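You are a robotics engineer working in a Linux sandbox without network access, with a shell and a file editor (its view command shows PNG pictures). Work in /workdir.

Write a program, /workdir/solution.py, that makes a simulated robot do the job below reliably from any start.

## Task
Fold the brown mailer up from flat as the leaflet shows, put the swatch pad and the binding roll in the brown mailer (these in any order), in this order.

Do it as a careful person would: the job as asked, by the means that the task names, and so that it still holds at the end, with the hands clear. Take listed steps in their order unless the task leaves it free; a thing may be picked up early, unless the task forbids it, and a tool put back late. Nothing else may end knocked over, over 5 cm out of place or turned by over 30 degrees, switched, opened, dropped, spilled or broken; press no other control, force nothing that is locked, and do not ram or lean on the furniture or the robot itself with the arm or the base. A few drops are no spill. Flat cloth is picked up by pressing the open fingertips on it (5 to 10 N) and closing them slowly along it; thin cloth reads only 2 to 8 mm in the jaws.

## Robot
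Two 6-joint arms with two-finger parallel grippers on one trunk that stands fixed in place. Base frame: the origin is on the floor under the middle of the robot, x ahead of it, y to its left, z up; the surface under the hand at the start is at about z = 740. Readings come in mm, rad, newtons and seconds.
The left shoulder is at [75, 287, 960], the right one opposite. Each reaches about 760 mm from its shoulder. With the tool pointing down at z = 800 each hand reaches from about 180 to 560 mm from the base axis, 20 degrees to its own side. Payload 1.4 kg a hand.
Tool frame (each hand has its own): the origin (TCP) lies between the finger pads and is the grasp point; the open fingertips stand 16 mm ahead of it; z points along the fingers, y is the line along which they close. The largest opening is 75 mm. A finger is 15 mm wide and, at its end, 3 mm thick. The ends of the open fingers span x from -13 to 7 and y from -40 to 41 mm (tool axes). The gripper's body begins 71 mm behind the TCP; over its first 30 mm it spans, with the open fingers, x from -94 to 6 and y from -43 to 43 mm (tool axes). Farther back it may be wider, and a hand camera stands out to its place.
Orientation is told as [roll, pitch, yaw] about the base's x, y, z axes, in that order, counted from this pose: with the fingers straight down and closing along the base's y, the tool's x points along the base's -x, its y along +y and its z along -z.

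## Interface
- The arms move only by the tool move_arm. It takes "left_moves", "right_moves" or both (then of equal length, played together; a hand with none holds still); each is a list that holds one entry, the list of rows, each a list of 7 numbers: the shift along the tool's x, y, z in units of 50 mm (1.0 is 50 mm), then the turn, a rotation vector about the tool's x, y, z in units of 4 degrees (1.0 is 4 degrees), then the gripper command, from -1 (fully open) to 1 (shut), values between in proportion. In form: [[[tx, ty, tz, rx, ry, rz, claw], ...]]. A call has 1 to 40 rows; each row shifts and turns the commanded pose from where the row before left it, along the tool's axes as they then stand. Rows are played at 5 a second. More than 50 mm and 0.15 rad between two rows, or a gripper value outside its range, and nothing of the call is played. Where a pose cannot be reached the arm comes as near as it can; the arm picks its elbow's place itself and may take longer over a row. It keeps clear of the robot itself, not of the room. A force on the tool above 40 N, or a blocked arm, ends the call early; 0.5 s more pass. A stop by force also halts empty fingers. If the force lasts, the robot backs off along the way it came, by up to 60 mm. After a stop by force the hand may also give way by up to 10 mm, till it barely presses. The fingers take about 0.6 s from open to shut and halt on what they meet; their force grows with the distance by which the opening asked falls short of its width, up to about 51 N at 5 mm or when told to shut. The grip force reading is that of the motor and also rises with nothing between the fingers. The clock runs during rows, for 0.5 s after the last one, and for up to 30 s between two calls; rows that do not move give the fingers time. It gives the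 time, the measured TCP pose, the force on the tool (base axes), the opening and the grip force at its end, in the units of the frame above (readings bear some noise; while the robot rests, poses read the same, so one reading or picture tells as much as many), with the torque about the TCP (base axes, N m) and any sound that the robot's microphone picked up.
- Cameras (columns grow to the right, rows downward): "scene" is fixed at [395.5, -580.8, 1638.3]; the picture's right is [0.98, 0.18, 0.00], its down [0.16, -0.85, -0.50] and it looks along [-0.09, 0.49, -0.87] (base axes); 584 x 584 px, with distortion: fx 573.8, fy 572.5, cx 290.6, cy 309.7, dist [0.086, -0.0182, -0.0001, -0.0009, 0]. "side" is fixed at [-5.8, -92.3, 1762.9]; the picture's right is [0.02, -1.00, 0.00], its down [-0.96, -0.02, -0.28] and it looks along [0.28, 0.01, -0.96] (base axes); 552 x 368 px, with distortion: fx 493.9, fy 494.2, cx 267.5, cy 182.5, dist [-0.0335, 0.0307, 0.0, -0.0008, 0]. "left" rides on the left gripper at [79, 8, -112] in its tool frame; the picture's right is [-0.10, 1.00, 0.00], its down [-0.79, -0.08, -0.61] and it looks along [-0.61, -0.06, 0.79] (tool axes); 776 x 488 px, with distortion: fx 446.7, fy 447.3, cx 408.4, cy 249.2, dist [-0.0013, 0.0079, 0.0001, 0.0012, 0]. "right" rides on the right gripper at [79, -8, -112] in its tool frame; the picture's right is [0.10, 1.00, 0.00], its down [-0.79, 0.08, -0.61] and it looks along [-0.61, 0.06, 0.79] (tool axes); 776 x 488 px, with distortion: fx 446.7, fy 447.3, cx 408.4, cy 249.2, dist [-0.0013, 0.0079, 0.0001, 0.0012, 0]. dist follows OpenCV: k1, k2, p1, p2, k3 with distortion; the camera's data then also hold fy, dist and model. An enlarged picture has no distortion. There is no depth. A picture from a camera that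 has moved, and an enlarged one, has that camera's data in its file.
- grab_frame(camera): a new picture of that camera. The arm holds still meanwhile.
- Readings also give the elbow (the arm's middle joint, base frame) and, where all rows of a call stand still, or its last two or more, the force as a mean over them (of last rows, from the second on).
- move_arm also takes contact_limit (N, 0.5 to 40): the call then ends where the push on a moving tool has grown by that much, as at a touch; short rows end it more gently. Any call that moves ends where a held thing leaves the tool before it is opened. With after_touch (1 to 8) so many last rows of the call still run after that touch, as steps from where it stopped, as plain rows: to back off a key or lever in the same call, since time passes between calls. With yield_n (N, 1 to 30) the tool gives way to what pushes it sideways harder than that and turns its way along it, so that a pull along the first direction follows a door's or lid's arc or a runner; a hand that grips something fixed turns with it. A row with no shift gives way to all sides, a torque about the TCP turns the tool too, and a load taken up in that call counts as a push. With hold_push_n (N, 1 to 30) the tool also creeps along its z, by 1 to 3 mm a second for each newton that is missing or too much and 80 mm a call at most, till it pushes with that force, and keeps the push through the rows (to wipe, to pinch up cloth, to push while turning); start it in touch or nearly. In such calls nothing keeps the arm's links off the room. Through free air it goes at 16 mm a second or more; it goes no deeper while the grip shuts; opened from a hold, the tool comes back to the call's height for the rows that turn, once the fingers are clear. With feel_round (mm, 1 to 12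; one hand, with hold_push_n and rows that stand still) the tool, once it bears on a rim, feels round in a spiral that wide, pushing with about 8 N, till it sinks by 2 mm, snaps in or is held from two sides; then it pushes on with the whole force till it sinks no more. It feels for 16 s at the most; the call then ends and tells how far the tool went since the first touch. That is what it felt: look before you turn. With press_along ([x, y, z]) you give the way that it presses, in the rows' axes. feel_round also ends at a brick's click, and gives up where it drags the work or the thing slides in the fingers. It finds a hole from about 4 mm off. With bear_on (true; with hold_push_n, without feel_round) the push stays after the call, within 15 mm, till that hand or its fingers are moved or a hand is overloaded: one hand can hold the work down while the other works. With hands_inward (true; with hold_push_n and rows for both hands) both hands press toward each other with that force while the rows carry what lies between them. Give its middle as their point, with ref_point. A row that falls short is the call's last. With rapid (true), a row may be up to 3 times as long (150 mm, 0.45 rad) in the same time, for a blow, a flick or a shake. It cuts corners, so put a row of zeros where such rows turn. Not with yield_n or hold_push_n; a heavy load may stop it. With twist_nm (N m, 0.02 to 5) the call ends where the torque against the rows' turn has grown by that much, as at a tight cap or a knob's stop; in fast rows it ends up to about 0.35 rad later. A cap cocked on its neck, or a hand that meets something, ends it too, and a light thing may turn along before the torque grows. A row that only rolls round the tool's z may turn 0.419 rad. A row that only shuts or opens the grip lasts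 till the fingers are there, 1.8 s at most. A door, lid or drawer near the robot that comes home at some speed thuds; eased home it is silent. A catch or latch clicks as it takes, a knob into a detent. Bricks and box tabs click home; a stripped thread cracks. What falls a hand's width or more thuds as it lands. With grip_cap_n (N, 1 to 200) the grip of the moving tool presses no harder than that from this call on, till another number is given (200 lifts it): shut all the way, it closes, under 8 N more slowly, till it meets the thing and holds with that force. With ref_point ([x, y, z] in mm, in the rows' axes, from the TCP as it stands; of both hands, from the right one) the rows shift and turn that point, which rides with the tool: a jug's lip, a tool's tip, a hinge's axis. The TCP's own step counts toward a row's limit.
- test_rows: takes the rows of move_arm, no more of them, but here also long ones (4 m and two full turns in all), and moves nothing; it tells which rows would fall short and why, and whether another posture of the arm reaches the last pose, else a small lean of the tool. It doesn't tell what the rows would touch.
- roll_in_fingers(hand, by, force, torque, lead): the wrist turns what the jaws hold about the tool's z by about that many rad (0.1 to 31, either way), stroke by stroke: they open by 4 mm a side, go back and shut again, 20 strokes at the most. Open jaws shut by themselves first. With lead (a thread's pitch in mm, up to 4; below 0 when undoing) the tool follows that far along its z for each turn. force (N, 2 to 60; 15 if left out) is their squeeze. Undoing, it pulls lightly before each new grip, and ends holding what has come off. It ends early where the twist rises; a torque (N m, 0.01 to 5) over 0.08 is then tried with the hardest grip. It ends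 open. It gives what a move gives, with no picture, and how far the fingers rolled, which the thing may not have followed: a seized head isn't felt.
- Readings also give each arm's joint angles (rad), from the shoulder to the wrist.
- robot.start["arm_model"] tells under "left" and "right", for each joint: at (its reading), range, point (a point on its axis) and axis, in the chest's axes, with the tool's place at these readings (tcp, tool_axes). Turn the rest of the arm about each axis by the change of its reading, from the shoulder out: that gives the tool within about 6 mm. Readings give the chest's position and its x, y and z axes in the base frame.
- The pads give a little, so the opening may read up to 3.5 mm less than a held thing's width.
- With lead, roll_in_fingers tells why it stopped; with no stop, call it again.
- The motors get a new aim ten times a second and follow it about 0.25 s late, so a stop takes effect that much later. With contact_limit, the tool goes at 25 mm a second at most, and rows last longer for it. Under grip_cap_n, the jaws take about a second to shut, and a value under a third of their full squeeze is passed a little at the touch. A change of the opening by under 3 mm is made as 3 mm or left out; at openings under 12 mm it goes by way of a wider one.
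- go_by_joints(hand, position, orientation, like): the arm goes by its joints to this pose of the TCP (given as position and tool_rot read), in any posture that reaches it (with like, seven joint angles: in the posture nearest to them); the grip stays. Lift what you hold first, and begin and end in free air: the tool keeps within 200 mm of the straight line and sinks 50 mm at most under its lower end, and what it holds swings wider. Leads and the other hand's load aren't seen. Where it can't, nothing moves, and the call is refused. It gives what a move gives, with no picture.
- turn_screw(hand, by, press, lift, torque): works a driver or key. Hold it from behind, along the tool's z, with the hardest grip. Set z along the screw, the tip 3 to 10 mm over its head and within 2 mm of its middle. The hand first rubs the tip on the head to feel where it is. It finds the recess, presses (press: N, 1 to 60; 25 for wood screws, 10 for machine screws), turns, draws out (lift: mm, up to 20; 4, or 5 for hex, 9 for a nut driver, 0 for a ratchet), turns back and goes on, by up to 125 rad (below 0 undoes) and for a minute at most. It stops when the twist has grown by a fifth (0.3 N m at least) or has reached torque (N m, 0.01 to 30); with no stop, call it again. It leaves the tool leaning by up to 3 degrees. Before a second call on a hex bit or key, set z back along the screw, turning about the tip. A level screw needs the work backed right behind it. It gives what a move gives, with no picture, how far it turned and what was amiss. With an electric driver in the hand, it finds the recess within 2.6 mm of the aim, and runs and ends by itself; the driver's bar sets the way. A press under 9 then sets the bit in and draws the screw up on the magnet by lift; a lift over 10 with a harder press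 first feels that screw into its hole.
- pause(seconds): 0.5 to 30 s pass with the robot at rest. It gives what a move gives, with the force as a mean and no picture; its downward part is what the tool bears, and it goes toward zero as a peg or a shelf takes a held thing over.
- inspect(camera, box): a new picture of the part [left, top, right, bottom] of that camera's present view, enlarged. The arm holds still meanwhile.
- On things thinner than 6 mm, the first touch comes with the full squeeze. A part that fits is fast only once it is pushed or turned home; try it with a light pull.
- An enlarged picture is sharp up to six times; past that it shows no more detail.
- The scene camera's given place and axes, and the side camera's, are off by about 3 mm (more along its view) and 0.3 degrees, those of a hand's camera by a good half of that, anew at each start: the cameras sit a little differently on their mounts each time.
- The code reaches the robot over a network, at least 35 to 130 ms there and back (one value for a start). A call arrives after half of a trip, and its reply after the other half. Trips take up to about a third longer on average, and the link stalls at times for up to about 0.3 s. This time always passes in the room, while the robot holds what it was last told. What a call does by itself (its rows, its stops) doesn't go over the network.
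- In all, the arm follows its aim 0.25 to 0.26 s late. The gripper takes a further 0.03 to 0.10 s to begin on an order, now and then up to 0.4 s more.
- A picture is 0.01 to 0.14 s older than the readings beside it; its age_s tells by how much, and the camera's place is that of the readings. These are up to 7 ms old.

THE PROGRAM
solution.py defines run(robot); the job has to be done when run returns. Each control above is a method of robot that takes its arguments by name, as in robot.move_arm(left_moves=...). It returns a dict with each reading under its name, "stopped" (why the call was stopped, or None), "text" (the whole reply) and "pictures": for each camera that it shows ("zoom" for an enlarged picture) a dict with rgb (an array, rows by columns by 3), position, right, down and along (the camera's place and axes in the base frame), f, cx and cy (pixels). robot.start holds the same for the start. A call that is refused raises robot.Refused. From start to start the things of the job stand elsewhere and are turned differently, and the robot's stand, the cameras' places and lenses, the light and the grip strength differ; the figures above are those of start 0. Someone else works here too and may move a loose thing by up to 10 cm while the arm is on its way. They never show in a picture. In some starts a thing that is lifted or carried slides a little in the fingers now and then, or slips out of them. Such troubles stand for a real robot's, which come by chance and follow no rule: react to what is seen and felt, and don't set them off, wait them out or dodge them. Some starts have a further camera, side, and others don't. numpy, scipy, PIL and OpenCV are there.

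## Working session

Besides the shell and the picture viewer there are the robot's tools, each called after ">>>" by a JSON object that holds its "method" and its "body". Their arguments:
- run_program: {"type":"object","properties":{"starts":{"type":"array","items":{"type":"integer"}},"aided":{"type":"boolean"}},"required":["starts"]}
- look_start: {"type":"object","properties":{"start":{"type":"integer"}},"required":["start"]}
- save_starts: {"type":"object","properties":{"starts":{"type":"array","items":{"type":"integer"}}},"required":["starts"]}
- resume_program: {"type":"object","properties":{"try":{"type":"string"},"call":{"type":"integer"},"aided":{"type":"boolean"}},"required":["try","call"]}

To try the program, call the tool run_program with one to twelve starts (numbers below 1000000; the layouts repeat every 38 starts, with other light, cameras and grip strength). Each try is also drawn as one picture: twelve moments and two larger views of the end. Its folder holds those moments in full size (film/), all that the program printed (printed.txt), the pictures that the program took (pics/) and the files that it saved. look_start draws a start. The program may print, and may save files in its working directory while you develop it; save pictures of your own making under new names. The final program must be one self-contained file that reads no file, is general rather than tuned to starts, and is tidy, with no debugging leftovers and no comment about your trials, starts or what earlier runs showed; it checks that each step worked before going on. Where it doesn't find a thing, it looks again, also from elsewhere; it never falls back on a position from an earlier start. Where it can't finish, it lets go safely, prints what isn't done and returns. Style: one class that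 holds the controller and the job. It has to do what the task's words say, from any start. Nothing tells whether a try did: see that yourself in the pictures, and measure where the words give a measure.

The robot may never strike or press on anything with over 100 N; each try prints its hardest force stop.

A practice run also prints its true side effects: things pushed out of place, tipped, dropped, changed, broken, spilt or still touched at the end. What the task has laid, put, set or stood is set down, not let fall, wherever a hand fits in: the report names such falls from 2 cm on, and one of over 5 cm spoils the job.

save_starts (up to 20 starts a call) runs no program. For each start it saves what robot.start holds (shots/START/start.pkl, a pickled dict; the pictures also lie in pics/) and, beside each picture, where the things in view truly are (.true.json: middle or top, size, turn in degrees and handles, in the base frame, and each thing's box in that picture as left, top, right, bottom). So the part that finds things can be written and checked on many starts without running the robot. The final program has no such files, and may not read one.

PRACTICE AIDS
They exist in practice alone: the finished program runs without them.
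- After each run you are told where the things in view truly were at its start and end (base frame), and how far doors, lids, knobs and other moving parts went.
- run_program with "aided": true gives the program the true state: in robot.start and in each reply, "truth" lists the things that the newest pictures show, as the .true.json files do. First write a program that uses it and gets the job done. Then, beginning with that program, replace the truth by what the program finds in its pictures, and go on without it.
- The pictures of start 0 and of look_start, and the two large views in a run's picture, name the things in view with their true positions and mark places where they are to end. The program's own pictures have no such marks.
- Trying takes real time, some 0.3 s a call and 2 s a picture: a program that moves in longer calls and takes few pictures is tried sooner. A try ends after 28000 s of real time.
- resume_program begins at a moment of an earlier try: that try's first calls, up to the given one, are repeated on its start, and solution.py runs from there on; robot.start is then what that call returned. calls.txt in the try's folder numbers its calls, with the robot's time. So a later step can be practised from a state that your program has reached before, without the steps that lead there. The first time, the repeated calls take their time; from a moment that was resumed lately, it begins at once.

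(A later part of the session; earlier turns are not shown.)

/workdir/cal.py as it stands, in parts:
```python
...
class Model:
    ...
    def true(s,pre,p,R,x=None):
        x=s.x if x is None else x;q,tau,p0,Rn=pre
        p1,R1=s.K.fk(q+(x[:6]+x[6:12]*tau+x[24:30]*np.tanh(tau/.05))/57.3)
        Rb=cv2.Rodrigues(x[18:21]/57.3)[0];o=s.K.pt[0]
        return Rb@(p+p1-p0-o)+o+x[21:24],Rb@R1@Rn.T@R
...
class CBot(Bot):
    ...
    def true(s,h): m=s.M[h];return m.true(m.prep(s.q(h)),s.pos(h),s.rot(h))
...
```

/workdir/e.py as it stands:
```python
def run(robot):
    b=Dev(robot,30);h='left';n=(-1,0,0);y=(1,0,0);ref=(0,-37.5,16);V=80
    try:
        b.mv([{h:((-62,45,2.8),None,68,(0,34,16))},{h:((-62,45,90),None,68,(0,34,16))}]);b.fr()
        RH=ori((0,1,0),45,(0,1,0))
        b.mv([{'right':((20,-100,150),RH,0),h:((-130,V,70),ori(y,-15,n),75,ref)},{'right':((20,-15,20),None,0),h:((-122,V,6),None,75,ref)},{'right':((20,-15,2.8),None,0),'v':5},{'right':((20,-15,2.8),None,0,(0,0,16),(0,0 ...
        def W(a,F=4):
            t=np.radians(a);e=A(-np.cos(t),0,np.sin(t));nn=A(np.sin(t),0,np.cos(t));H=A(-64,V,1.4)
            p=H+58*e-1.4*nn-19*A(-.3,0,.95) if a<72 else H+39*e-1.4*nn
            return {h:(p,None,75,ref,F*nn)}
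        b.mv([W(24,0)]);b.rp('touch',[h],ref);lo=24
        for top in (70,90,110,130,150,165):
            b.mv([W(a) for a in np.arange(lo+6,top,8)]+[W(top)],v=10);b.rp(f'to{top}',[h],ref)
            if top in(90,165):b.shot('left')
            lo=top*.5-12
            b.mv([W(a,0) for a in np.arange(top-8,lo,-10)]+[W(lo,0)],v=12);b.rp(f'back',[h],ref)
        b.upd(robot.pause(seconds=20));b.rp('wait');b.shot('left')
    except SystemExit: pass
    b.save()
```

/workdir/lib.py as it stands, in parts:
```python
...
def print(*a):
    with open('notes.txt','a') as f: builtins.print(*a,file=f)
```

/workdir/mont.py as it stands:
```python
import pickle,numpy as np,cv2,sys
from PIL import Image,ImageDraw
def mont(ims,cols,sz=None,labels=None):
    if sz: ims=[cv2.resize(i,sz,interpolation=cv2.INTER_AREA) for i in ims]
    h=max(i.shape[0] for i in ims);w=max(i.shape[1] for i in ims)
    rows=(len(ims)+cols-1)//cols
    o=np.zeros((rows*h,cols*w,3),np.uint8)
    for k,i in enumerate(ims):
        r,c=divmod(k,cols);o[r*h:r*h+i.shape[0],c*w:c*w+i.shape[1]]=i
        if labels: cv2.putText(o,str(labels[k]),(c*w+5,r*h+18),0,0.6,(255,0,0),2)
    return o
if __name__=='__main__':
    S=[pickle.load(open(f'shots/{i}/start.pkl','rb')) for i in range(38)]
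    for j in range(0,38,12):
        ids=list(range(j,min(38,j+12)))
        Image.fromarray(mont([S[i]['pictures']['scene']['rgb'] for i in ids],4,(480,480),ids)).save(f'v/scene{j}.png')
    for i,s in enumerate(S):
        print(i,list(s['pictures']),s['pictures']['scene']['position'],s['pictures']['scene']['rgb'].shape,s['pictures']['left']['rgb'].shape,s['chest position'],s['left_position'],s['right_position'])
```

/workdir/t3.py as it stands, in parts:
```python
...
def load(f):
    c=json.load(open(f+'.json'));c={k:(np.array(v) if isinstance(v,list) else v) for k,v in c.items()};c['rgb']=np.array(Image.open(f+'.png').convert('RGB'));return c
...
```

```bash
cd /workdir && ls -la && cat b.sh n.sh && wc -l *.py && cat lib.py
```

```text
total 1140
drwxr-xr-x  7 agent agent    4096 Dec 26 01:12 .
drwxr-xr-x 22 root  root     4096 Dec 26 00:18 ..
-rw-r--r--  1 agent agent      62 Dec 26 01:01 b.sh
-rw-r--r--  1 agent agent    4005 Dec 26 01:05 cal.py
-rw-r--r--  1 agent agent    4178 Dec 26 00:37 caldata.py
-rw-r--r--  1 agent agent    2674 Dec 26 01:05 dev.py
-rw-r--r--  1 agent agent    1178 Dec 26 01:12 e.py
-rw-r--r--  1 agent agent 1022729 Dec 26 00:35 fits.pkl
-rw-r--r--  1 agent agent    6876 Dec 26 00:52 lib.py
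-rwxr-xr-x  1 agent agent      44 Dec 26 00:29 mk.sh
-rw-r--r--  1 agent agent    1038 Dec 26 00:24 mont.py
-rwxr-xr-x  1 agent agent     146 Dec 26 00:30 n.sh
drwxr-xr-x  2 agent agent    4096 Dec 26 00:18 pics
drwxr-xr-x 24 agent agent    4096 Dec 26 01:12 runs
-rw-r--r--  1 agent agent     988 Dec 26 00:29 sh.py
drwxr-xr-x 40 agent agent    4096 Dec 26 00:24 shots
-rw-r--r--  1 agent agent   22694 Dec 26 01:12 solution.py
drwxr-xr-x  3 agent agent    4096 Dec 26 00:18 start0
-rw-r--r--  1 agent agent     924 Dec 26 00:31 t1.py
-rw-r--r--  1 agent agent     921 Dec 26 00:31 t2.py
-rw-r--r--  1 agent agent    1145 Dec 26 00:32 t3.py
-rw-r--r--  1 agent agent    1745 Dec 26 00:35 t4.py
-rw-r--r--  1 agent agent    2396 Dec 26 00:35 t5.py
-rw-r--r--  1 agent agent    1750 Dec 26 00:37 t6.py
-rw-r--r--  1 agent agent     748 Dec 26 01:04 t7.py
-rw-r--r--  1 agent agent    1014 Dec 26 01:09 t8.py
-rw-r--r--  1 agent agent    1051 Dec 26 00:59 top.py
drwxr-xr-x  2 agent agent    4096 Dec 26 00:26 v
-rw-r--r--  1 agent agent    3783 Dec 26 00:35 vis.py
cat lib.py vis.py cal.py caldata.py dev.py e.py > solution.py
#!/bin/bash
d=$(ls -d /workdir/runs/* | sort -V | tail -1); [ -n "$1" ] && d=$(ls -d /workdir/runs/$1_*); echo $d; cut -c1-${W:-250} $d/notes.txt
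   74 cal.py
    1 caldata.py
   39 dev.py
   19 e.py
  139 lib.py
   18 mont.py
   14 sh.py
  331 solution.py
   19 t1.py
   17 t2.py
   21 t3.py
   27 t4.py
   35 t5.py
   22 t6.py
   17 t7.py
   20 t8.py
   18 top.py
   59 vis.py
  890 total
import numpy as np, cv2, pickle
from scipy.spatial.transform import Rotation as Rot
np.set_printoptions(precision=1,suppress=True,linewidth=200)
R0=np.diag([-1.,1.,-1.])
def rpy2R(r): return Rot.from_euler('xyz',r).as_matrix()@R0
def R2rpy(R): return Rot.from_matrix(R@R0).as_euler('xyz')
def rv(v): return Rot.from_rotvec(v).as_matrix()
def Rx(d): return rv([np.radians(d),0,0])
def Ry(d): return rv([0,np.radians(d),0])
def Rz(d): return rv([0,0,np.radians(d)])
def logR(R): return Rot.from_matrix(R).as_rotvec()
A=lambda *a: np.array(a,float)
class Kin:
    def __init__(s,m,chest=(0,0,960.)):
        idx=[0,1,3,4,5,6]
        s.at=np.array(m['at'])[idx]; s.rng=np.array(m['range'])[idx]
        s.pt=np.array(m['point'])[idx]+chest; s.ax=np.array(m['axis'])[idx]
        s.ax/=np.linalg.norm(s.ax,axis=1)[:,None]
        s.tcp=np.array(m['tcp'])+chest
        u,_,vt=np.linalg.svd(np.array(m['tool_axes']).T); s.R=u@vt
        s.K=[np.array([[0,-a[2],a[1]],[a[2],0,-a[0]],[-a[1],a[0],0]]) for a in s.ax]
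        s.K2=[k@k for k in s.K]
    def fk(s,q,full=False):
        R=np.eye(3);t=np.zeros(3);P=[];W=[]
        for i in range(6):
            P.append(R@s.pt[i]+t);W.append(R@s.ax[i])
            d=q[i]-s.at[i]
            r=np.eye(3)+np.sin(d)*s.K[i]+(1-np.cos(d))*s.K2[i]
            t=t+R@(s.pt[i]-r@s.pt[i]);R=R@r
        p=R@s.tcp+t;Rt=R@s.R
        if full: return p,Rt,np.array(P),np.array(W)
        return p,Rt
    def jac(s,q):
        p,R,P,W=s.fk(q,True)
        return p,R,np.vstack([np.cross(W,p-P).T,W.T])
    def ik(s,p,R,q=None,it=40):
        q=(s.at if q is None else q).copy()
        for _ in range(it):
            pp,RR,J=s.jac(q)
            e=np.r_[p-pp,200*cv2.Rodrigues(R@RR.T)[0].ravel()];J[3:]*=200
            if np.linalg.norm(e)<0.05:break
            d=np.linalg.solve(J.T@J+30*np.eye(6),J.T@e)
            q=np.clip(q+d*min(1,0.5/np.abs(d).max()),s.rng[:,0],s.rng[:,1])
        return q,np.linalg.norm(e)
    def margin(s,q): return np.minimum(q-s.rng[:,0],s.rng[:,1]-q).min()
SH={'brown mailer tuck flap':'tk','brown mailer front wall':'F','brown mailer back wall':'B','brown mailer lid':'lid'}
for sd in ['left','right']:
    for n,k in [('outer wall','O'),('wall top','T'),('inner wall','I'),('front ear','fe'),('back ear','be'),('lid wing','w')]:
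        SH[f'brown mailer {sd} {n}']=sd[0].upper()+k
class Bot:
    def __init__(s,robot):
        s.r=robot;s.last=robot.start
        s.p={h:np.array(s.last[h+'_position'],float) for h in ('left','right')}
        s.R={h:rpy2R(s.last[h+'_tool_rot']) for h in ('left','right')}
        s.g={h:s.last[h+'_grip_width'] for h in ('left','right')}
        s.T={};s.log=[];s.upd(s.last)
    def upd(s,r):
        for t in r.get('truth',[]) or []: s.T[t['name']]=t
        if 'left_position' in r: s.last=r
        return r
    def pos(s,h): return np.array(s.last[h+'_position'])
    def rot(s,h): return rpy2R(s.last[h+'_tool_rot'])
    def q(s,h): return np.array(s.last[h+'_joint angles'])[[0,1,3,4,5,6]]
    def F(s,h): return np.array(s.last[h+'_wrist_force'])
    def frame(s):
        t=s.T['brown mailer'];return np.array([t['centre'][0],t['centre'][1],740.]),Rz(t['yaw']+90)
    def angles(s,r=None):
        r=r or s.last
        o=[]
        for t in r.get('truth',[]):
            if t['name']=='brown mailer': o.insert(0,f"M{t['centre']} y{t['yaw']} t{t['tilt']}".replace('.0',''))
            elif 'now' in t: o.append(SH.get(t['name'],t['name'])+'=%g'%(0 if abs(t['now'])<.35 else round(t['now'],1)))
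        return ' '.join(o)
    def path(s,way,v=20,w=0.12):
        """way: list of dict hand->(p,R,g) ; returns list of dict of poses per row"""
        cur={h:(s.p[h],s.R[h],s.g[h]) for h in ('left','right')};out=[]
        for wp in way:
            n=wp.get('n',1);tg={}
            for h in ('left','right'):
                t=wp.get(h) or (None,None,None)
                tg[h]=tuple(cur[h][i] if t[i] is None else t[i] for i in range(3))
                n=max(n,int(np.ceil(np.linalg.norm(tg[h][0]-cur[h][0])/wp.get('v',v)-1e-6)),int(np.ceil(np.linalg.norm(logR(cur[h][1].T@tg[h][1]))/w-1e-6)))
            for k in range(1,n+1):
                f=k/n
                out.append({h:(cur[h][0]+(tg[h][0]-cur[h][0])*f,cur[h][1]@rv(logR(cur[h][1].T@tg[h][1])*f),cur[h][2]+(tg[h][2]-cur[h][2])*f) for h in cur})
            cur=tg
        return out
    def go(s,way,v=20,w=0.12,**kw):
        if isinstance(way,dict): way=[way]
        hands=[h for h in ('left','right') if any(h in x for x in way)]
        rows=s.path(way,v,w)
        for i in range(0,len(rows),40):
            a={}
            for h in hands:
                L=[]
                for x in rows[i:i+40]:
                    p,R,g=x[h]
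                    L.append([float(c) for c in np.r_[s.R[h].T@(p-s.p[h])/50,np.degrees(logR(s.R[h].T@R))/4,np.clip(1-2*g/75,-1,1)]])
                    s.p[h],s.R[h],s.g[h]=p,R,g
                a[h+'_moves']=[L]
            r=s.upd(s.r.move_arm(**a,**kw))
            if r['stopped']:
                print('STOPPED',r['stopped'])
                for h in hands: s.p[h],s.R[h]=s.pos(h),s.rot(h)
                break
            sh=[k for k in r if 'out of reach' in k]
            if sh:
                print('SHORT',sh[0][:5],r[sh[0]]);r['stopped']='short'
                for h in hands: s.p[h],s.R[h]=s.pos(h),s.rot(h)
                break
        return r
    def rep(s,tag,hands=('left','right')):
        o=f"[{s.last['clock']:.0f}] {tag}: "
        for h in hands: o+=f"{h[0]} p{s.pos(h)} e{s.pos(h)-s.p[h]} r{np.degrees(logR(s.rot(h)@s.R[h].T))} F{s.F(h)} g{s.last[h+'_grip_width']} | "
        print(o+s.angles())
    def pic(s,cam,box=None):
        r=s.r.grab_frame(camera=cam) if box is None else s.r.inspect(camera=cam,box=[int(b) for b in box])
        s.upd(r)
        p=r['pictures'][cam if box is None else 'zoom']
        s.log.append(dict(cam=cam,pic=p,last={k:v for k,v in s.last.items() if k not in('pictures','text')},truth=r.get('truth')))
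        return p
    def zoom(s,cam,pt,size=300):
        c=s.r.start['pictures'].get(cam) or s.cams[cam]
        u=proj(c,np.array([pt]))[0];d=(pt-c['position'])@c['along'];hw=size/2*c['f']/d
        H,W=c['rgb'].shape[:2];hh=hw*H/W
        u=np.clip(u,[hw,hh],[W-hw,H-hh])
        return s.pic(cam,[u[0]-hw,u[1]-hh,u[0]+hw,u[1]+hh])
    def save(s): pickle.dump(s.log,open('log.pkl','wb'))
def camR(c): return np.array([c['right'],c['down'],c['along']])
def proj(c,P):
    X=(np.asarray(P,float)-c['position'])@camR(c).T
    x,y=X[...,0]/X[...,2],X[...,1]/X[...,2]
    if 'dist' in c:
        k1,k2,p1,p2,k3=c['dist'];r2=x*x+y*y;f=1+k1*r2+k2*r2**2+k3*r2**3
        x,y=x*f+2*p1*x*y+p2*(r2+2*x*x),y*f+p1*(r2+2*y*y)+2*p2*x*y
    return np.stack([c['f']*x+c['cx'],c.get('fy',c['f'])*y+c['cy']],-1)
import builtins
def print(*a):
    with open('notes.txt','a') as f: builtins.print(*a,file=f)
```

```bash
cd /workdir && cat vis.py cal.py dev.py e.py
```

```text
TH=2.8
def half_outline():
    notch=[(-122+11*np.cos(a),11*np.sin(a)) for a in np.linspace(0,np.pi/2,5)]
    return notch+[(-122,101.4),(-120,101.4),(-117.7,135),(-104,161),(-70,161),(-67,157),(-67,101.4),(-65.4,101.4),(-65.4,162.7),(-62,162.7),
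      (-58.7,225),(-47,225),(-45.5,228),(-23.5,228),(-22,225),(22,225),(23.5,228),(45.5,228),(47,225),(58.7,225),(62,162.7),(65.4,162.7),(65.4,101.4),(67,101.4),(67,157),(70,161),(104,161),(117.7,135),
      (120,101.4),(123.3,101.4),(123.3,93),(126,93),(129,104),(138,117),(155,129.5),(178,142),(223,142),(240,93),(247,93),(247,88),(278,88),(288,85),(295.5,77),(299,65),(299,0)]
def samples(poly,step=5,closed=False):
    poly=np.array(poly,float);P=[];N=[];I=[]
    for i,(a,b) in enumerate(zip(poly[:-1],poly[1:])):
        L=np.linalg.norm(b-a)
        if L<8: continue
        t=(b-a)/L;n=int(max(1,(L-4)//step))
        for f in (np.arange(n)+.5)/n: P.append(a+t*(2+f*(L-4)));N.append((-t[1],t[0]));I.append(i)
    return np.array(P),np.array(N),np.array(I)
def template():
    P,N,I=samples(half_outline())
    keep=~((np.abs(np.abs(P[:,0])-66.2)<1.5)&(P[:,1]>100))&(P[:,1]>12)|(P[:,0]>290)|(P[:,1]>200)
    P,N,I=P[keep],N[keep],I[keep]
    m=A(1,-1);P=np.vstack([P,P*m]);N=np.vstack([N,N*m]);I=np.r_[I,I]
    return np.c_[P,np.full(len(P),TH)],np.c_[N,np.zeros(len(P))],I
def cardness(rgb):
    f=cv2.GaussianBlur(rgb.astype(np.float32),(0,0),0.8);r,g,b=f[...,0],f[...,1],f[...,2]
    return ((r-b>0.13*r)&(r>90)&(g>0.68*r)&(g<0.93*r)).astype(np.float32)
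def samp(im,uv): 
    uv=uv.astype(np.float32)
    return cv2.remap(im,uv[...,0],uv[...,1],cv2.INTER_LINEAR,borderMode=cv2.BORDER_REPLICATE)
def setcam(c,Rc,t):
    c=dict(c);c['position']=t;c['right'],c['down'],c['along']=Rc;return c
def fit_cam(c,P,N,dbg=None):
    H,W=c['rgb'].shape[:2];card=cardness(c['rgb']);red=cv2.GaussianBlur(c['rgb'][...,0].astype(np.float32),(0,0),0.7)
    mx=c['rgb'].max(2).astype(int);mn=c['rgb'].min(2).astype(int)
    dark=cv2.morphologyEx(((np.abs(c["rgb"][...,2].astype(int)-c["rgb"][...,0])<0.12*mx+4)&(mx<110)).astype('uint8'),cv2.MORPH_OPEN,np.ones((7,7)));dark=cv2.dilate(dark,np.ones((9,9))).astype(np.float32)
    Rc,t=camR(c),c['position'].copy()
    sc=cv2.GaussianBlur((card-0.5)*(1-dark),(0,0),4);sc=np.pad(sc,1)
    best=-1e9
    for step in (1.5,0.5):
        R1=Rc
        g=np.arange(-5,6)*step if step>1 else np.arange(-3,4)*step
        for a in g[::1]:
            for b_ in g:
                for r in g[::2] if step>1 else g:
                    Rr=Rx(a)@Ry(b_)@Rz(r)@R1;cc=setcam(c,Rr,t)
                    v=samp(sc,proj(cc,np.stack([P[::2]-5*N[::2],P[::2]+5*N[::2]]))+1);s=v[0].sum()-v[1].sum()
                    if s>best:best,Rc=s,Rr
    for rng in (25,18,12,8,5,3,3):
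        cc=setcam(c,Rc,t);uv=proj(cc,P);T=np.cross(N,[0,0,1]);tt=proj(cc,P+T)-uv;n=tt[:,::-1]*[1,-1];n/=np.linalg.norm(n,axis=1)[:,None]
        n*=np.sign(((proj(cc,P+N)-uv)*n).sum(1))[:,None]
        k=np.arange(-rng-3,rng+3.1,.5);S=uv[:,None]+n[:,None]*k[None,:,None]
        r=samp(red,S);cd=samp(card,S);g=(r[:,4:-8]-r[:,8:-4])*cd[:,:-12];kk=k[6:-6]
        j=np.argmax(g,1);ii=np.arange(len(P));j=np.clip(j,1,g.shape[1]-2)
        a,b_,c_=g[ii,j-1],g[ii,j],g[ii,j+1];off=kk[j]+0.5*np.clip((a-c_)/(2*(a-2*b_+c_)-1e-6),-1,1)
        e=uv+n*off[:,None];ok=(b_>18)&(samp(dark,e[None])[0]<.5)&(e>3).all(1)&(e<[W-4,H-4]).all(1)&((P-t)@Rc[2]>50)
        for it in range(3):
            f=lambda x:((proj(setcam(c,rv(x[:3]/300)@Rc,t+x[3:]),P[ok])-e[ok])*n[ok]).sum(1)
            r0=f(np.zeros(6));J=np.array([f(x*.1)-r0 for x in np.eye(6)]).T/.1
            w=1/(1+(r0/(rng/5))**2);Hs=(J.T*w)@J+np.eye(6)*0.02*rng/3;x=-np.linalg.solve(Hs,(J.T*w)@r0)
            Rc,t=rv(x[:3]/300)@Rc,t+x[3:]
    cc=setcam(c,Rc,t)
    return cc,e,n,ok,r0,Hs
KJ=A(300,330,400,17,15,9)
from scipy.optimize import least_squares
SIG=np.r_[[2.5]*6,[1e-3,.05,.1,.5,.5,.1],[.2]*3,[1.5,1.5,2],[.4]*3,[10,6,5],[1e-3,1e-3,1e-3,.3,.2,.2]]
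class Model:
    def __init__(s,m,x=None):
        s.K=Kin(m);s.x=np.zeros(30) if x is None else np.array(x);s.q=s.K.at.copy()
    def prep(s,q):
        p,R,PP,W=s.K.fk(q,True);tau=np.zeros(6)
        for x,m,k in [(PP[2],1.0,2),(PP[3],0.8,3),(PP[4],0.4,4),(p+R@A(-44,0,-120),1.0,6)]:
            d=x-PP[:k];tau[:k]+=-9.81e-3*m*(W[:k,0]*d[:,1]-W[:k,1]*d[:,0])
        return q,tau,p,R
    def true(s,pre,p,R,x=None):
        x=s.x if x is None else x;q,tau,p0,Rn=pre
        p1,R1=s.K.fk(q+(x[:6]+x[6:12]*tau+x[24:30]*np.tanh(tau/.05))/57.3)
        Rb=cv2.Rodrigues(x[18:21]/57.3)[0];o=s.K.pt[0]
        return Rb@(p+p1-p0-o)+o+x[21:24],Rb@R1@Rn.T@R
    def cmd(s,p,R,q=None):
        pc,Rc=p,R;q=s.q if q is None else q
        for _ in range(3):
            q,e=s.K.ik(pc,Rc,q);pt,Rt=s.true(s.prep(q),pc,Rc);pc=pc+p-pt;Rc=R@Rt.T@Rc
        return pc,Rc,q,e
class CBot(Bot):
    """poses given are true ones, in the mailer frame when f=True"""
    def __init__(s,robot,cal,models=None):
        super().__init__(robot);models=models or robot.start['arm_model']
        s.M={h:Model(models[h],cal[h]) for h in cal};s.t={h:s.true(h) for h in cal};s.cams={}
        for h in cal:s.M[h].q=s.q(h)
        s.f={h:np.zeros(3) for h in cal}
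    def true(s,h): m=s.M[h];return m.true(m.prep(s.q(h)),s.pos(h),s.rot(h))
    def cam(s,h,c):
        p,R=s.pos(h),s.rot(h);pt,Rt=s.true(h);x=s.M[h].x
        return setcam(c,rv(x[12:15]/57.3)@camR(c)@R@Rt.T,pt+Rt@(R.T@(c['position']-p)+x[15:18]))
    def setframe(s,o,M): s.o,s.Mf=o,M
    def mv(s,way,v=20,w=0.12,**kw):
        """waypoint: hand->(point,R,g[,ref]) in the mailer frame; point is where tool point ref goes"""
        if isinstance(way,dict): way=[way]
        out=[]
        for wp in way:
            tg={};n=wp.get('n',1)
            for h in ('left','right'):
                if h in wp:
                    p,R,g=wp[h][:3];ref=A(*wp[h][3]) if len(wp[h])>3 else A(0,0,16)
                    p0,Ra=s.t[h];R=Ra if R is None else s.Mf@R;a=p0+Ra@ref;p=a if p is None else s.o+s.Mf@np.array(p,float)
                    g0=s.g[h] if not out else [x[h][2] for x in [{h:(0,0,s.g[h])}]+out if h in x][-1]
                    f1=s.Mf@A(*wp[h][4]) if len(wp[h])>4 else np.zeros(3)
                    tg[h]=(a,p,Ra,logR(Ra.T@R),g0,g0 if g is None else g,ref,s.f[h],f1)
                    n=max(n,int(np.linalg.norm(f1-s.f[h])/12)+1)
                    n=max(n,int(np.ceil(np.linalg.norm(p-a)/wp.get('v',v)-1e-6)),int(np.ceil(np.linalg.norm(tg[h][3])/w-1e-6)))
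            for k in range(1,n+1):
                row={}
                for h,(a,p,Ra,d,g0,g,ref,f0,f1) in tg.items():
                    R=Ra@rv(d*k/n);pp=a+(p-a)*k/n-R@ref;s.t[h]=pp,R
                    pc,Rc,q,e=s.M[h].cmd(pp,R);s.M[h].q=q
                    if e>2: print('UNREACH',h,pp,round(e,1),np.round(q,2))
                    f=s.f[h]=f0+(f1-f0)*k/n
                    if f.any():
                        J=s.M[h].K.jac(q)[2];J[:3]/=1000
                        e=J@(J.T@np.r_[f,np.cross(R@ref,f)/1000]/KJ);pc=pc+1000*e[:3]+0.12*f;Rc=rv(e[3:])@Rc
                    row[h]=(pc,Rc,g0+(g-g0)*k/n)
                out.append(row)
        r=s.go(out,v=49,w=0.149,**kw)
        if r['stopped']:
            for h in s.t:s.t[h]=s.true(h);s.f[h]=np.zeros(3)
        return r
    def tip(s,h,ref=(0,0,16)):
        p,R=s.true(h);return s.Mf.T@(p+R@A(*ref)-s.o)
    def rp(s,tag,hands=('left','right'),ref=(0,0,16)):
        o=f"[{s.last['clock']:.0f}] {tag}: "
        for h in hands: o+=f"{h[0]}{s.tip(h,ref)} F{s.Mf.T@s.F(h)} g{s.last[h+'_grip_width']:.0f} | "
        a=s.angles().split(' ');print(o+' '.join(x for x in a if not x.endswith(('=0','=-0'))))
    def shot(s,cam,pt=None,size=300,tag=''):
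        if pt is None: s.pic(cam)
        else: s.zoom(cam,s.o+s.Mf@A(*pt),size)
        s.log[-1]['tag']=tag
import glob,os
Z=A(0,0,1.)
class Dev(CBot):
    def __init__(s,robot,k):
        c=CAL[k];super().__init__(robot,{h:c[h] for h in('left','right')},c['models']);s.states={}
        if robot.start['clock']>0:
            for f in sorted(glob.glob('/workdir/runs/*/state.pkl'))[::-1]:
                d=pickle.load(open(f,'rb'))
                if len(next(iter(d.values())))!=8: continue
                key=min(d,key=lambda t:abs(t-robot.start['clock'])) if d else -9
                if abs(key-robot.start['clock'])<3 and np.linalg.norm(d[key][0]-s.pos('left'))+np.linalg.norm(d[key][1]-s.pos('right'))<6:
                    s.p,s.R,s.g,s.t,s.f,T=d[key][2:];T.update(s.T);s.T=T;s.states={t:x for t,x in d.items() if t<=key};print('resumed',f,key);break
            else: print('NO STATE')
        s.fr()
    def fr(s): s.setframe(*s.frame())
    def mv(s,*a,**k):
        r=super().mv(*a,**k);s.states[s.last['clock']]=(s.pos('left'),s.pos('right'),dict(s.p),dict(s.R),dict(s.g),dict(s.t),dict(s.f),dict(s.T));pickle.dump(s.states,open('state.pkl','wb'))
        if r['stopped']=='short': s.save();raise SystemExit
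        return r
    def ang(s,n): return s.T['brown mailer '+n]['now']
    def w(s,h): return s.last[h+'_grip_width']
    def rp(s,tag,hands=('left','right'),ref=(0,0,16)):
        o=f"[{s.last['clock']:.0f}] {tag}: "
        for h in hands: o+=f"{h[0]}{s.tip(h,ref)} F{s.Mf.T@s.F(h)} g{s.w(h):.0f} f{s.last[h+'_finger_force']:.0f} | "
        a=s.angles().split(' ');print(o+' '.join(x for x in a if not x.endswith(('=0','=-0','t0')) and not ('=' in x and abs(float(x.split('=')[1]))<1)))
def ori(y,roll=0,n=None,lean=0):
    """tool down, closing along y; rolled so that n rises; leaned about tool y (positive: body to the camera's side)"""
    y=A(*y);R=np.array([np.cross(y,-Z),y,-Z]).T@Ry(-lean)
    return R if n is None else rv(np.radians(roll)*np.cross(A(*n),Z))@R
def squeeze(b,h,P,n,sg,rolls,cap=9,N=20,lat=0,lean=0,land=True,tilt=-1.8,span=69):
    n=A(*n);y=sg*n;ref=lambda g=None:(0,-sg*(b.w(h) if g is None else g)/2,16);pt=lambda z:(P[0],P[1],z);O=lambda a:ori(y,a,n,lean)
    def rp(t): b.rp(t+' m%.2f r%.1f'%(b.Mf.T@A(*b.last[h+'_moment'])@np.cross(n,Z),np.degrees(np.arcsin(sg*b.true(h)[1][2,1]))),[h],ref())
    if land:
        b.mv([{h:(pt(70),O(tilt),75,ref(75))},{h:(pt(12),None,75,ref(75))},{h:(pt(2.8),None,75,ref(75)),'v':4},{h:(pt(2.8),None,75,ref(75),-N*Z)}],v=30);rp('down')
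    b.mv({h:(pt(2.8),None,span-9,ref(span),-N*Z)},grip_cap_n=cap);rp('shut')
    for a in rolls:
        b.mv({h:(pt(2.8),O(a),span-9,ref(span),-N*Z-n*lat*min(1,max(a,0)/12)),'n':3});rp(f'roll{a}')
        if b.w(h)<span-8: return False
    return True
def run(robot):
    b=Dev(robot,30);h='left';n=(-1,0,0);y=(1,0,0);ref=(0,-37.5,16);V=80
    try:
        b.mv([{h:((-62,45,2.8),None,68,(0,34,16))},{h:((-62,45,90),None,68,(0,34,16))}]);b.fr()
        RH=ori((0,1,0),45,(0,1,0))
        b.mv([{'right':((20,-100,150),RH,0),h:((-130,V,70),ori(y,-15,n),75,ref)},{'right':((20,-15,20),None,0),h:((-122,V,6),None,75,ref)},{'right':((20,-15,2.8),None,0),'v':5},{'right':((20,-15,2.8),None,0,(0,0,16),(0,0,-26))}],v=30);b.rp('hold')
        def W(a,F=4):
            t=np.radians(a);e=A(-np.cos(t),0,np.sin(t));nn=A(np.sin(t),0,np.cos(t));H=A(-64,V,1.4)
            p=H+58*e-1.4*nn-19*A(-.3,0,.95) if a<72 else H+39*e-1.4*nn
            return {h:(p,None,75,ref,F*nn)}
        b.mv([W(24,0)]);b.rp('touch',[h],ref);lo=24
        for top in (70,90,110,130,150,165):
            b.mv([W(a) for a in np.arange(lo+6,top,8)]+[W(top)],v=10);b.rp(f'to{top}',[h],ref)
            if top in(90,165):b.shot('left')
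            lo=top*.5-12
            b.mv([W(a,0) for a in np.arange(top-8,lo,-10)]+[W(lo,0)],v=12);b.rp(f'back',[h],ref)
        b.upd(robot.pause(seconds=20));b.rp('wait');b.shot('left')
    except SystemExit: pass
    b.save()
```

```bash
cd /workdir && cat sh.py top.py t8.py; ls runs; ls shots/30 shots/30/pics; python3 -c "
import json
d=json.load(open('shots/30/pics/000_scene.true.json'))
for t in (d if isinstance(d,list) else d.get('things',d)): print(t)
" | cut -c1-400
```

```text
import sys,glob,pickle
from mont import *
def last(): return sorted(glob.glob('runs/*'),key=lambda s:int(s.split('/')[1].split('_')[0]))[-1]
if __name__=='__main__':
    import argparse
    p=argparse.ArgumentParser();p.add_argument('-r',default=None);p.add_argument('-c',default='');p.add_argument('-i',default=':');p.add_argument('-n',type=int,default=4);p.add_argument('-w',type=int,default=400)
    a=p.parse_args();d=glob.glob(f'runs/{int(a.r):03d}_*')[0] if a.r else last()
    L=pickle.load(open(d+'/log.pkl','rb'))
    ids=[i for i,x in enumerate(L) if not a.c or x['cam'] in a.c.split(',')]
    if ':' in a.i: ids=ids[slice(*[int(x) if x else None for x in a.i.split(':')])]
    else: ids=[int(x) for x in a.i.split(',')]
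    ims=[L[i]['pic']['rgb'] for i in ids]
    ims=[cv2.resize(m,(a.w,int(a.w*m.shape[0]/m.shape[1])),interpolation=cv2.INTER_AREA) for m in ims]
    Image.fromarray(mont(ims,a.n,None,[f"{i} {L[i].get('tag','')}" for i in ids])).save('v/a.png');print(d,ids)
import pickle,json,sys,numpy as np,cv2
from PIL import Image
exec(open('lib.py').read().split('import builtins')[0])
def rect(c,x0=50,x1=950,y0=-650,y1=600,s=3.0,z=740):
    X,Y=np.meshgrid(np.arange(x1,x0,-s),np.arange(y1,y0,-s),indexing='ij')
    uv=proj(c,np.stack([X,Y,np.full_like(X,z)],-1)).astype(np.float32)
    return cv2.remap(c['rgb'],uv[...,0],uv[...,1],cv2.INTER_LINEAR)
if __name__=='__main__':
    ims=[]
    for k in map(int,sys.argv[1:]):
        s=pickle.load(open(f'shots/{k}/start.pkl','rb'))
        im=rect(s['pictures']['side'])
        for x in range(100,950,100): cv2.line(im,(0,int((950-x)/3)),(8,int((950-x)/3)),(255,255,0));cv2.putText(im,str(x),(10,int((950-x)/3)+4),0,.3,(255,255,0))
        for y in range(-600,600,200): cv2.line(im,(int((600-y)/3),0),(int((600-y)/3),300 if y==0 else 8),(255,255,0))
        cv2.putText(im,str(k),(380,20),0,.6,(255,0,0),2)
        ims.append(im)
    n=4;ims+=[ims[0]*0]*(-len(ims)%n)
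    Image.fromarray(np.vstack([np.hstack(ims[i:i+n]) for i in range(0,len(ims),n)])).save('v/a.png')
exec(open('lib.py').read().split('import builtins')[0]);exec(open('caldata.py').read())
K=Kin(CAL[30]['models']['left'])
def ok(r,z,t,side=0,yaw=0):
    R=Ry(-t)@Rx(side)@Rz(yaw)@R0;p=A(60+r,300,740+z)-R@A(0,0,16)
    best=9e9
    for q0 in (A(0,1,1.2,.9,1.57,0),A(0,.4,2,.5,1.57,0)):
        q,e=K.ik(p,R,q0,60);best=min(best,e if K.margin(q)>0.03 or q[2]<0.1 and K.margin(q)>=0 else 99)
    return best<1
for z in (3,60,120):
  for t in (-55,-50,-45,-40,-35,-30,-15,0,15,30,45,60):
    rs=[r for r in range(100,760,10) if ok(r,z,t)]
    print('z',z,'tilt out',t,(rs[0],rs[-1]) if rs else None, end=' | ')
    rs=[r for r in range(100,760,10) if ok(r,z,t,0,180)] if 0 else []
  print()
for s in (30,45,60):
  for yaw in (0,90,-90):
    rs=[r for r in range(100,760,10) if ok(r,3,0,s,yaw)];print('side',s,'yaw',yaw,(rs[0],rs[-1]) if rs else None,end=' | ')
print()
for t in (-50,-45,-40,-35,0,30):
    rs=[r for r in range(100,760,10) if ok(r,3,t,0,90)];print('yaw90 t',t,(rs[0],rs[-1]) if rs else None,end=' | ')
003_start10
004_start6
005_start6
006_start6
007_start30
007_start6
008_start30
009_start30
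010_start30
011_start30
012_start30
013_start30
014_start30
015_start30
016_start30
017_start30
018_start30
019_start30
020_start30
021_start30
022_start30
023_start30
shots/30:
pics
start.pkl

shots/30/pics:
000_left.json
000_left.png
000_left.true.json
000_right.json
000_right.png
000_right.true.json
000_scene.json
000_scene.png
000_scene.true.json
000_side.json
000_side.png
000_side.true.json
{'name': 'brown mailer', 'centre': [376.0, 54.0, 741.0], 'size': [206.0, 128.0, 3.0], 'yaw': -74.0, 'tilt': 0, 'foot_top_z': [740.0, 743.0], 'box': [262, 321, 361, 440]}
{'name': 'swatch pad', 'centre': [343.0, -251.0, 752.0], 'size': [93.0, 53.0, 25.0], 'yaw': 157.0, 'tilt': 0, 'foot_top_z': [740.0, 765.0], 'box': [365, 243, 424, 266]}
{'name': 'brown mailer inside', 'top': [379.0, 55.0, 743.0], 'size': [162.0, 101.0], 'yaw': -74.0}
{'name': 'binding roll', 'centre': [516.0, -200.0, 756.0], 'size': [54.0, 54.0, 32.0], 'yaw': 172.0, 'tilt': 0, 'foot_top_z': [740.0, 772.0], 'box': [281, 229, 310, 262]}
{'name': 'brown mailer front wall', 'centre': [287.0, 28.0, 741.0], 'moves': 'turns', 'axis': [-0.28, 0.96, 0.0], 'pivot': [314.0, 36.0, 741.0], 'now': 0.0, 'shut_open': [90.0, 0.0], 'box': [354, 330, 397, 442]}
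{'name': 'brown mailer right front ear', 'centre': [323.0, -95.0, 741.0], 'handles': [[334.0, -116.0, 741.0]], 'moves': 'turns', 'axis': [-0.96, -0.28, 0.0], 'pivot': [313.0, -68.0, 741.0], 'now': -0.0, 'shut_open': [90.0, 0.0], 'box': [363, 304, 395, 333]}
{'name': 'brown mailer right inner wall', 'centre': [430.0, -135.0, 741.0], 'handles': [[436.0, -155.0, 741.0]], 'moves': 'turns', 'axis': [-0.96, -0.28, 0.0], 'pivot': [422.0, -107.0, 741.0], 'now': 0.0, 'shut_open': [90.0, 0.0], 'box': [289, 272, 360, 301]}
{'name': 'brown mailer right wall top', 'centre': [422.0, -104.0, 741.0], 'moves': 'turns', 'axis': [-0.96, -0.28, 0.0], 'pivot': [421.0, -101.0, 741.0], 'now': 0.0, 'shut_open': [90.0, 0.0], 'box': [288, 295, 360, 303]}
{'name': 'brown mailer left front ear', 'centre': [252.0, 152.0, 741.0], 'handles': [[249.0, 175.0, 741.0]], 'moves': 'turns', 'axis': [0.96, 0.28, 0.0], 'pivot': [258.0, 124.0, 741.0], 'now': -0.0, 'shut_open': [90.0, 0.0], 'box': [355, 437, 396, 481]}
{'name': 'brown mailer right outer wall', 'centre': [413.0, -73.0, 741.0], 'moves': 'turns', 'axis': [-0.96, -0.28, 0.0], 'pivot': [404.0, -45.0, 741.0], 'now': 0.0, 'shut_open': [90.0, 0.0], 'box': [281, 296, 363, 329]}
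{'name': 'brown mailer left outer wall', 'centre': [339.0, 181.0, 741.0], 'moves': 'turns', 'axis': [0.96, 0.28, 0.0], 'pivot': [347.0, 153.0, 741.0], 'now': 0.0, 'shut_open': [90.0, 0.0], 'box': [255, 429, 355, 479]}
{'name': 'brown mailer left wall top', 'centre': [330.0, 212.0, 741.0], 'moves': 'turns', 'axis': [0.96, 0.28, 0.0], 'pivot': [331.0, 209.0, 741.0], 'now': 0.0, 'shut_open': [90.0, 0.0], 'box': [258, 467, 350, 481]}
{'name': 'brown mailer left inner wall', 'centre': [321.0, 243.0, 741.0], 'handles': [[315.0, 263.0, 741.0]], 'moves': 'turns', 'axis': [0.96, 0.28, 0.0], 'pivot': [329.0, 215.0, 741.0], 'now': 0.0, 'shut_open': [90.0, 0.0], 'box': [252, 472, 351, 525]}
{'name': 'brown mailer back wall', 'centre': [465.0, 80.0, 741.0], 'moves': 'turns', 'axis': [0.28, -0.96, 0.0], 'pivot': [437.0, 72.0, 741.0], 'now': -0.0, 'shut_open': [90.0, 0.0], 'box': [222, 320, 282, 428]}
{'name': 'tray', 'centre': [389.0, -435.0, 767.0], 'size': [244.0, 272.0, 55.0], 'yaw': -90.0, 'tilt': 0, 'foot_top_z': [740.0, 795.0], 'box': [317, 149, 473, 242]}
{'name': 'brown mailer right back ear', 'centre': [500.0, -44.0, 741.0], 'handles': [[502.0, -67.0, 741.0]], 'moves': 'turns', 'axis': [-0.96, -0.28, 0.0], 'pivot': [493.0, -16.0, 741.0], 'now': 0.0, 'shut_open': [90.0, 0.0], 'box': [248, 296, 284, 323]}
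```

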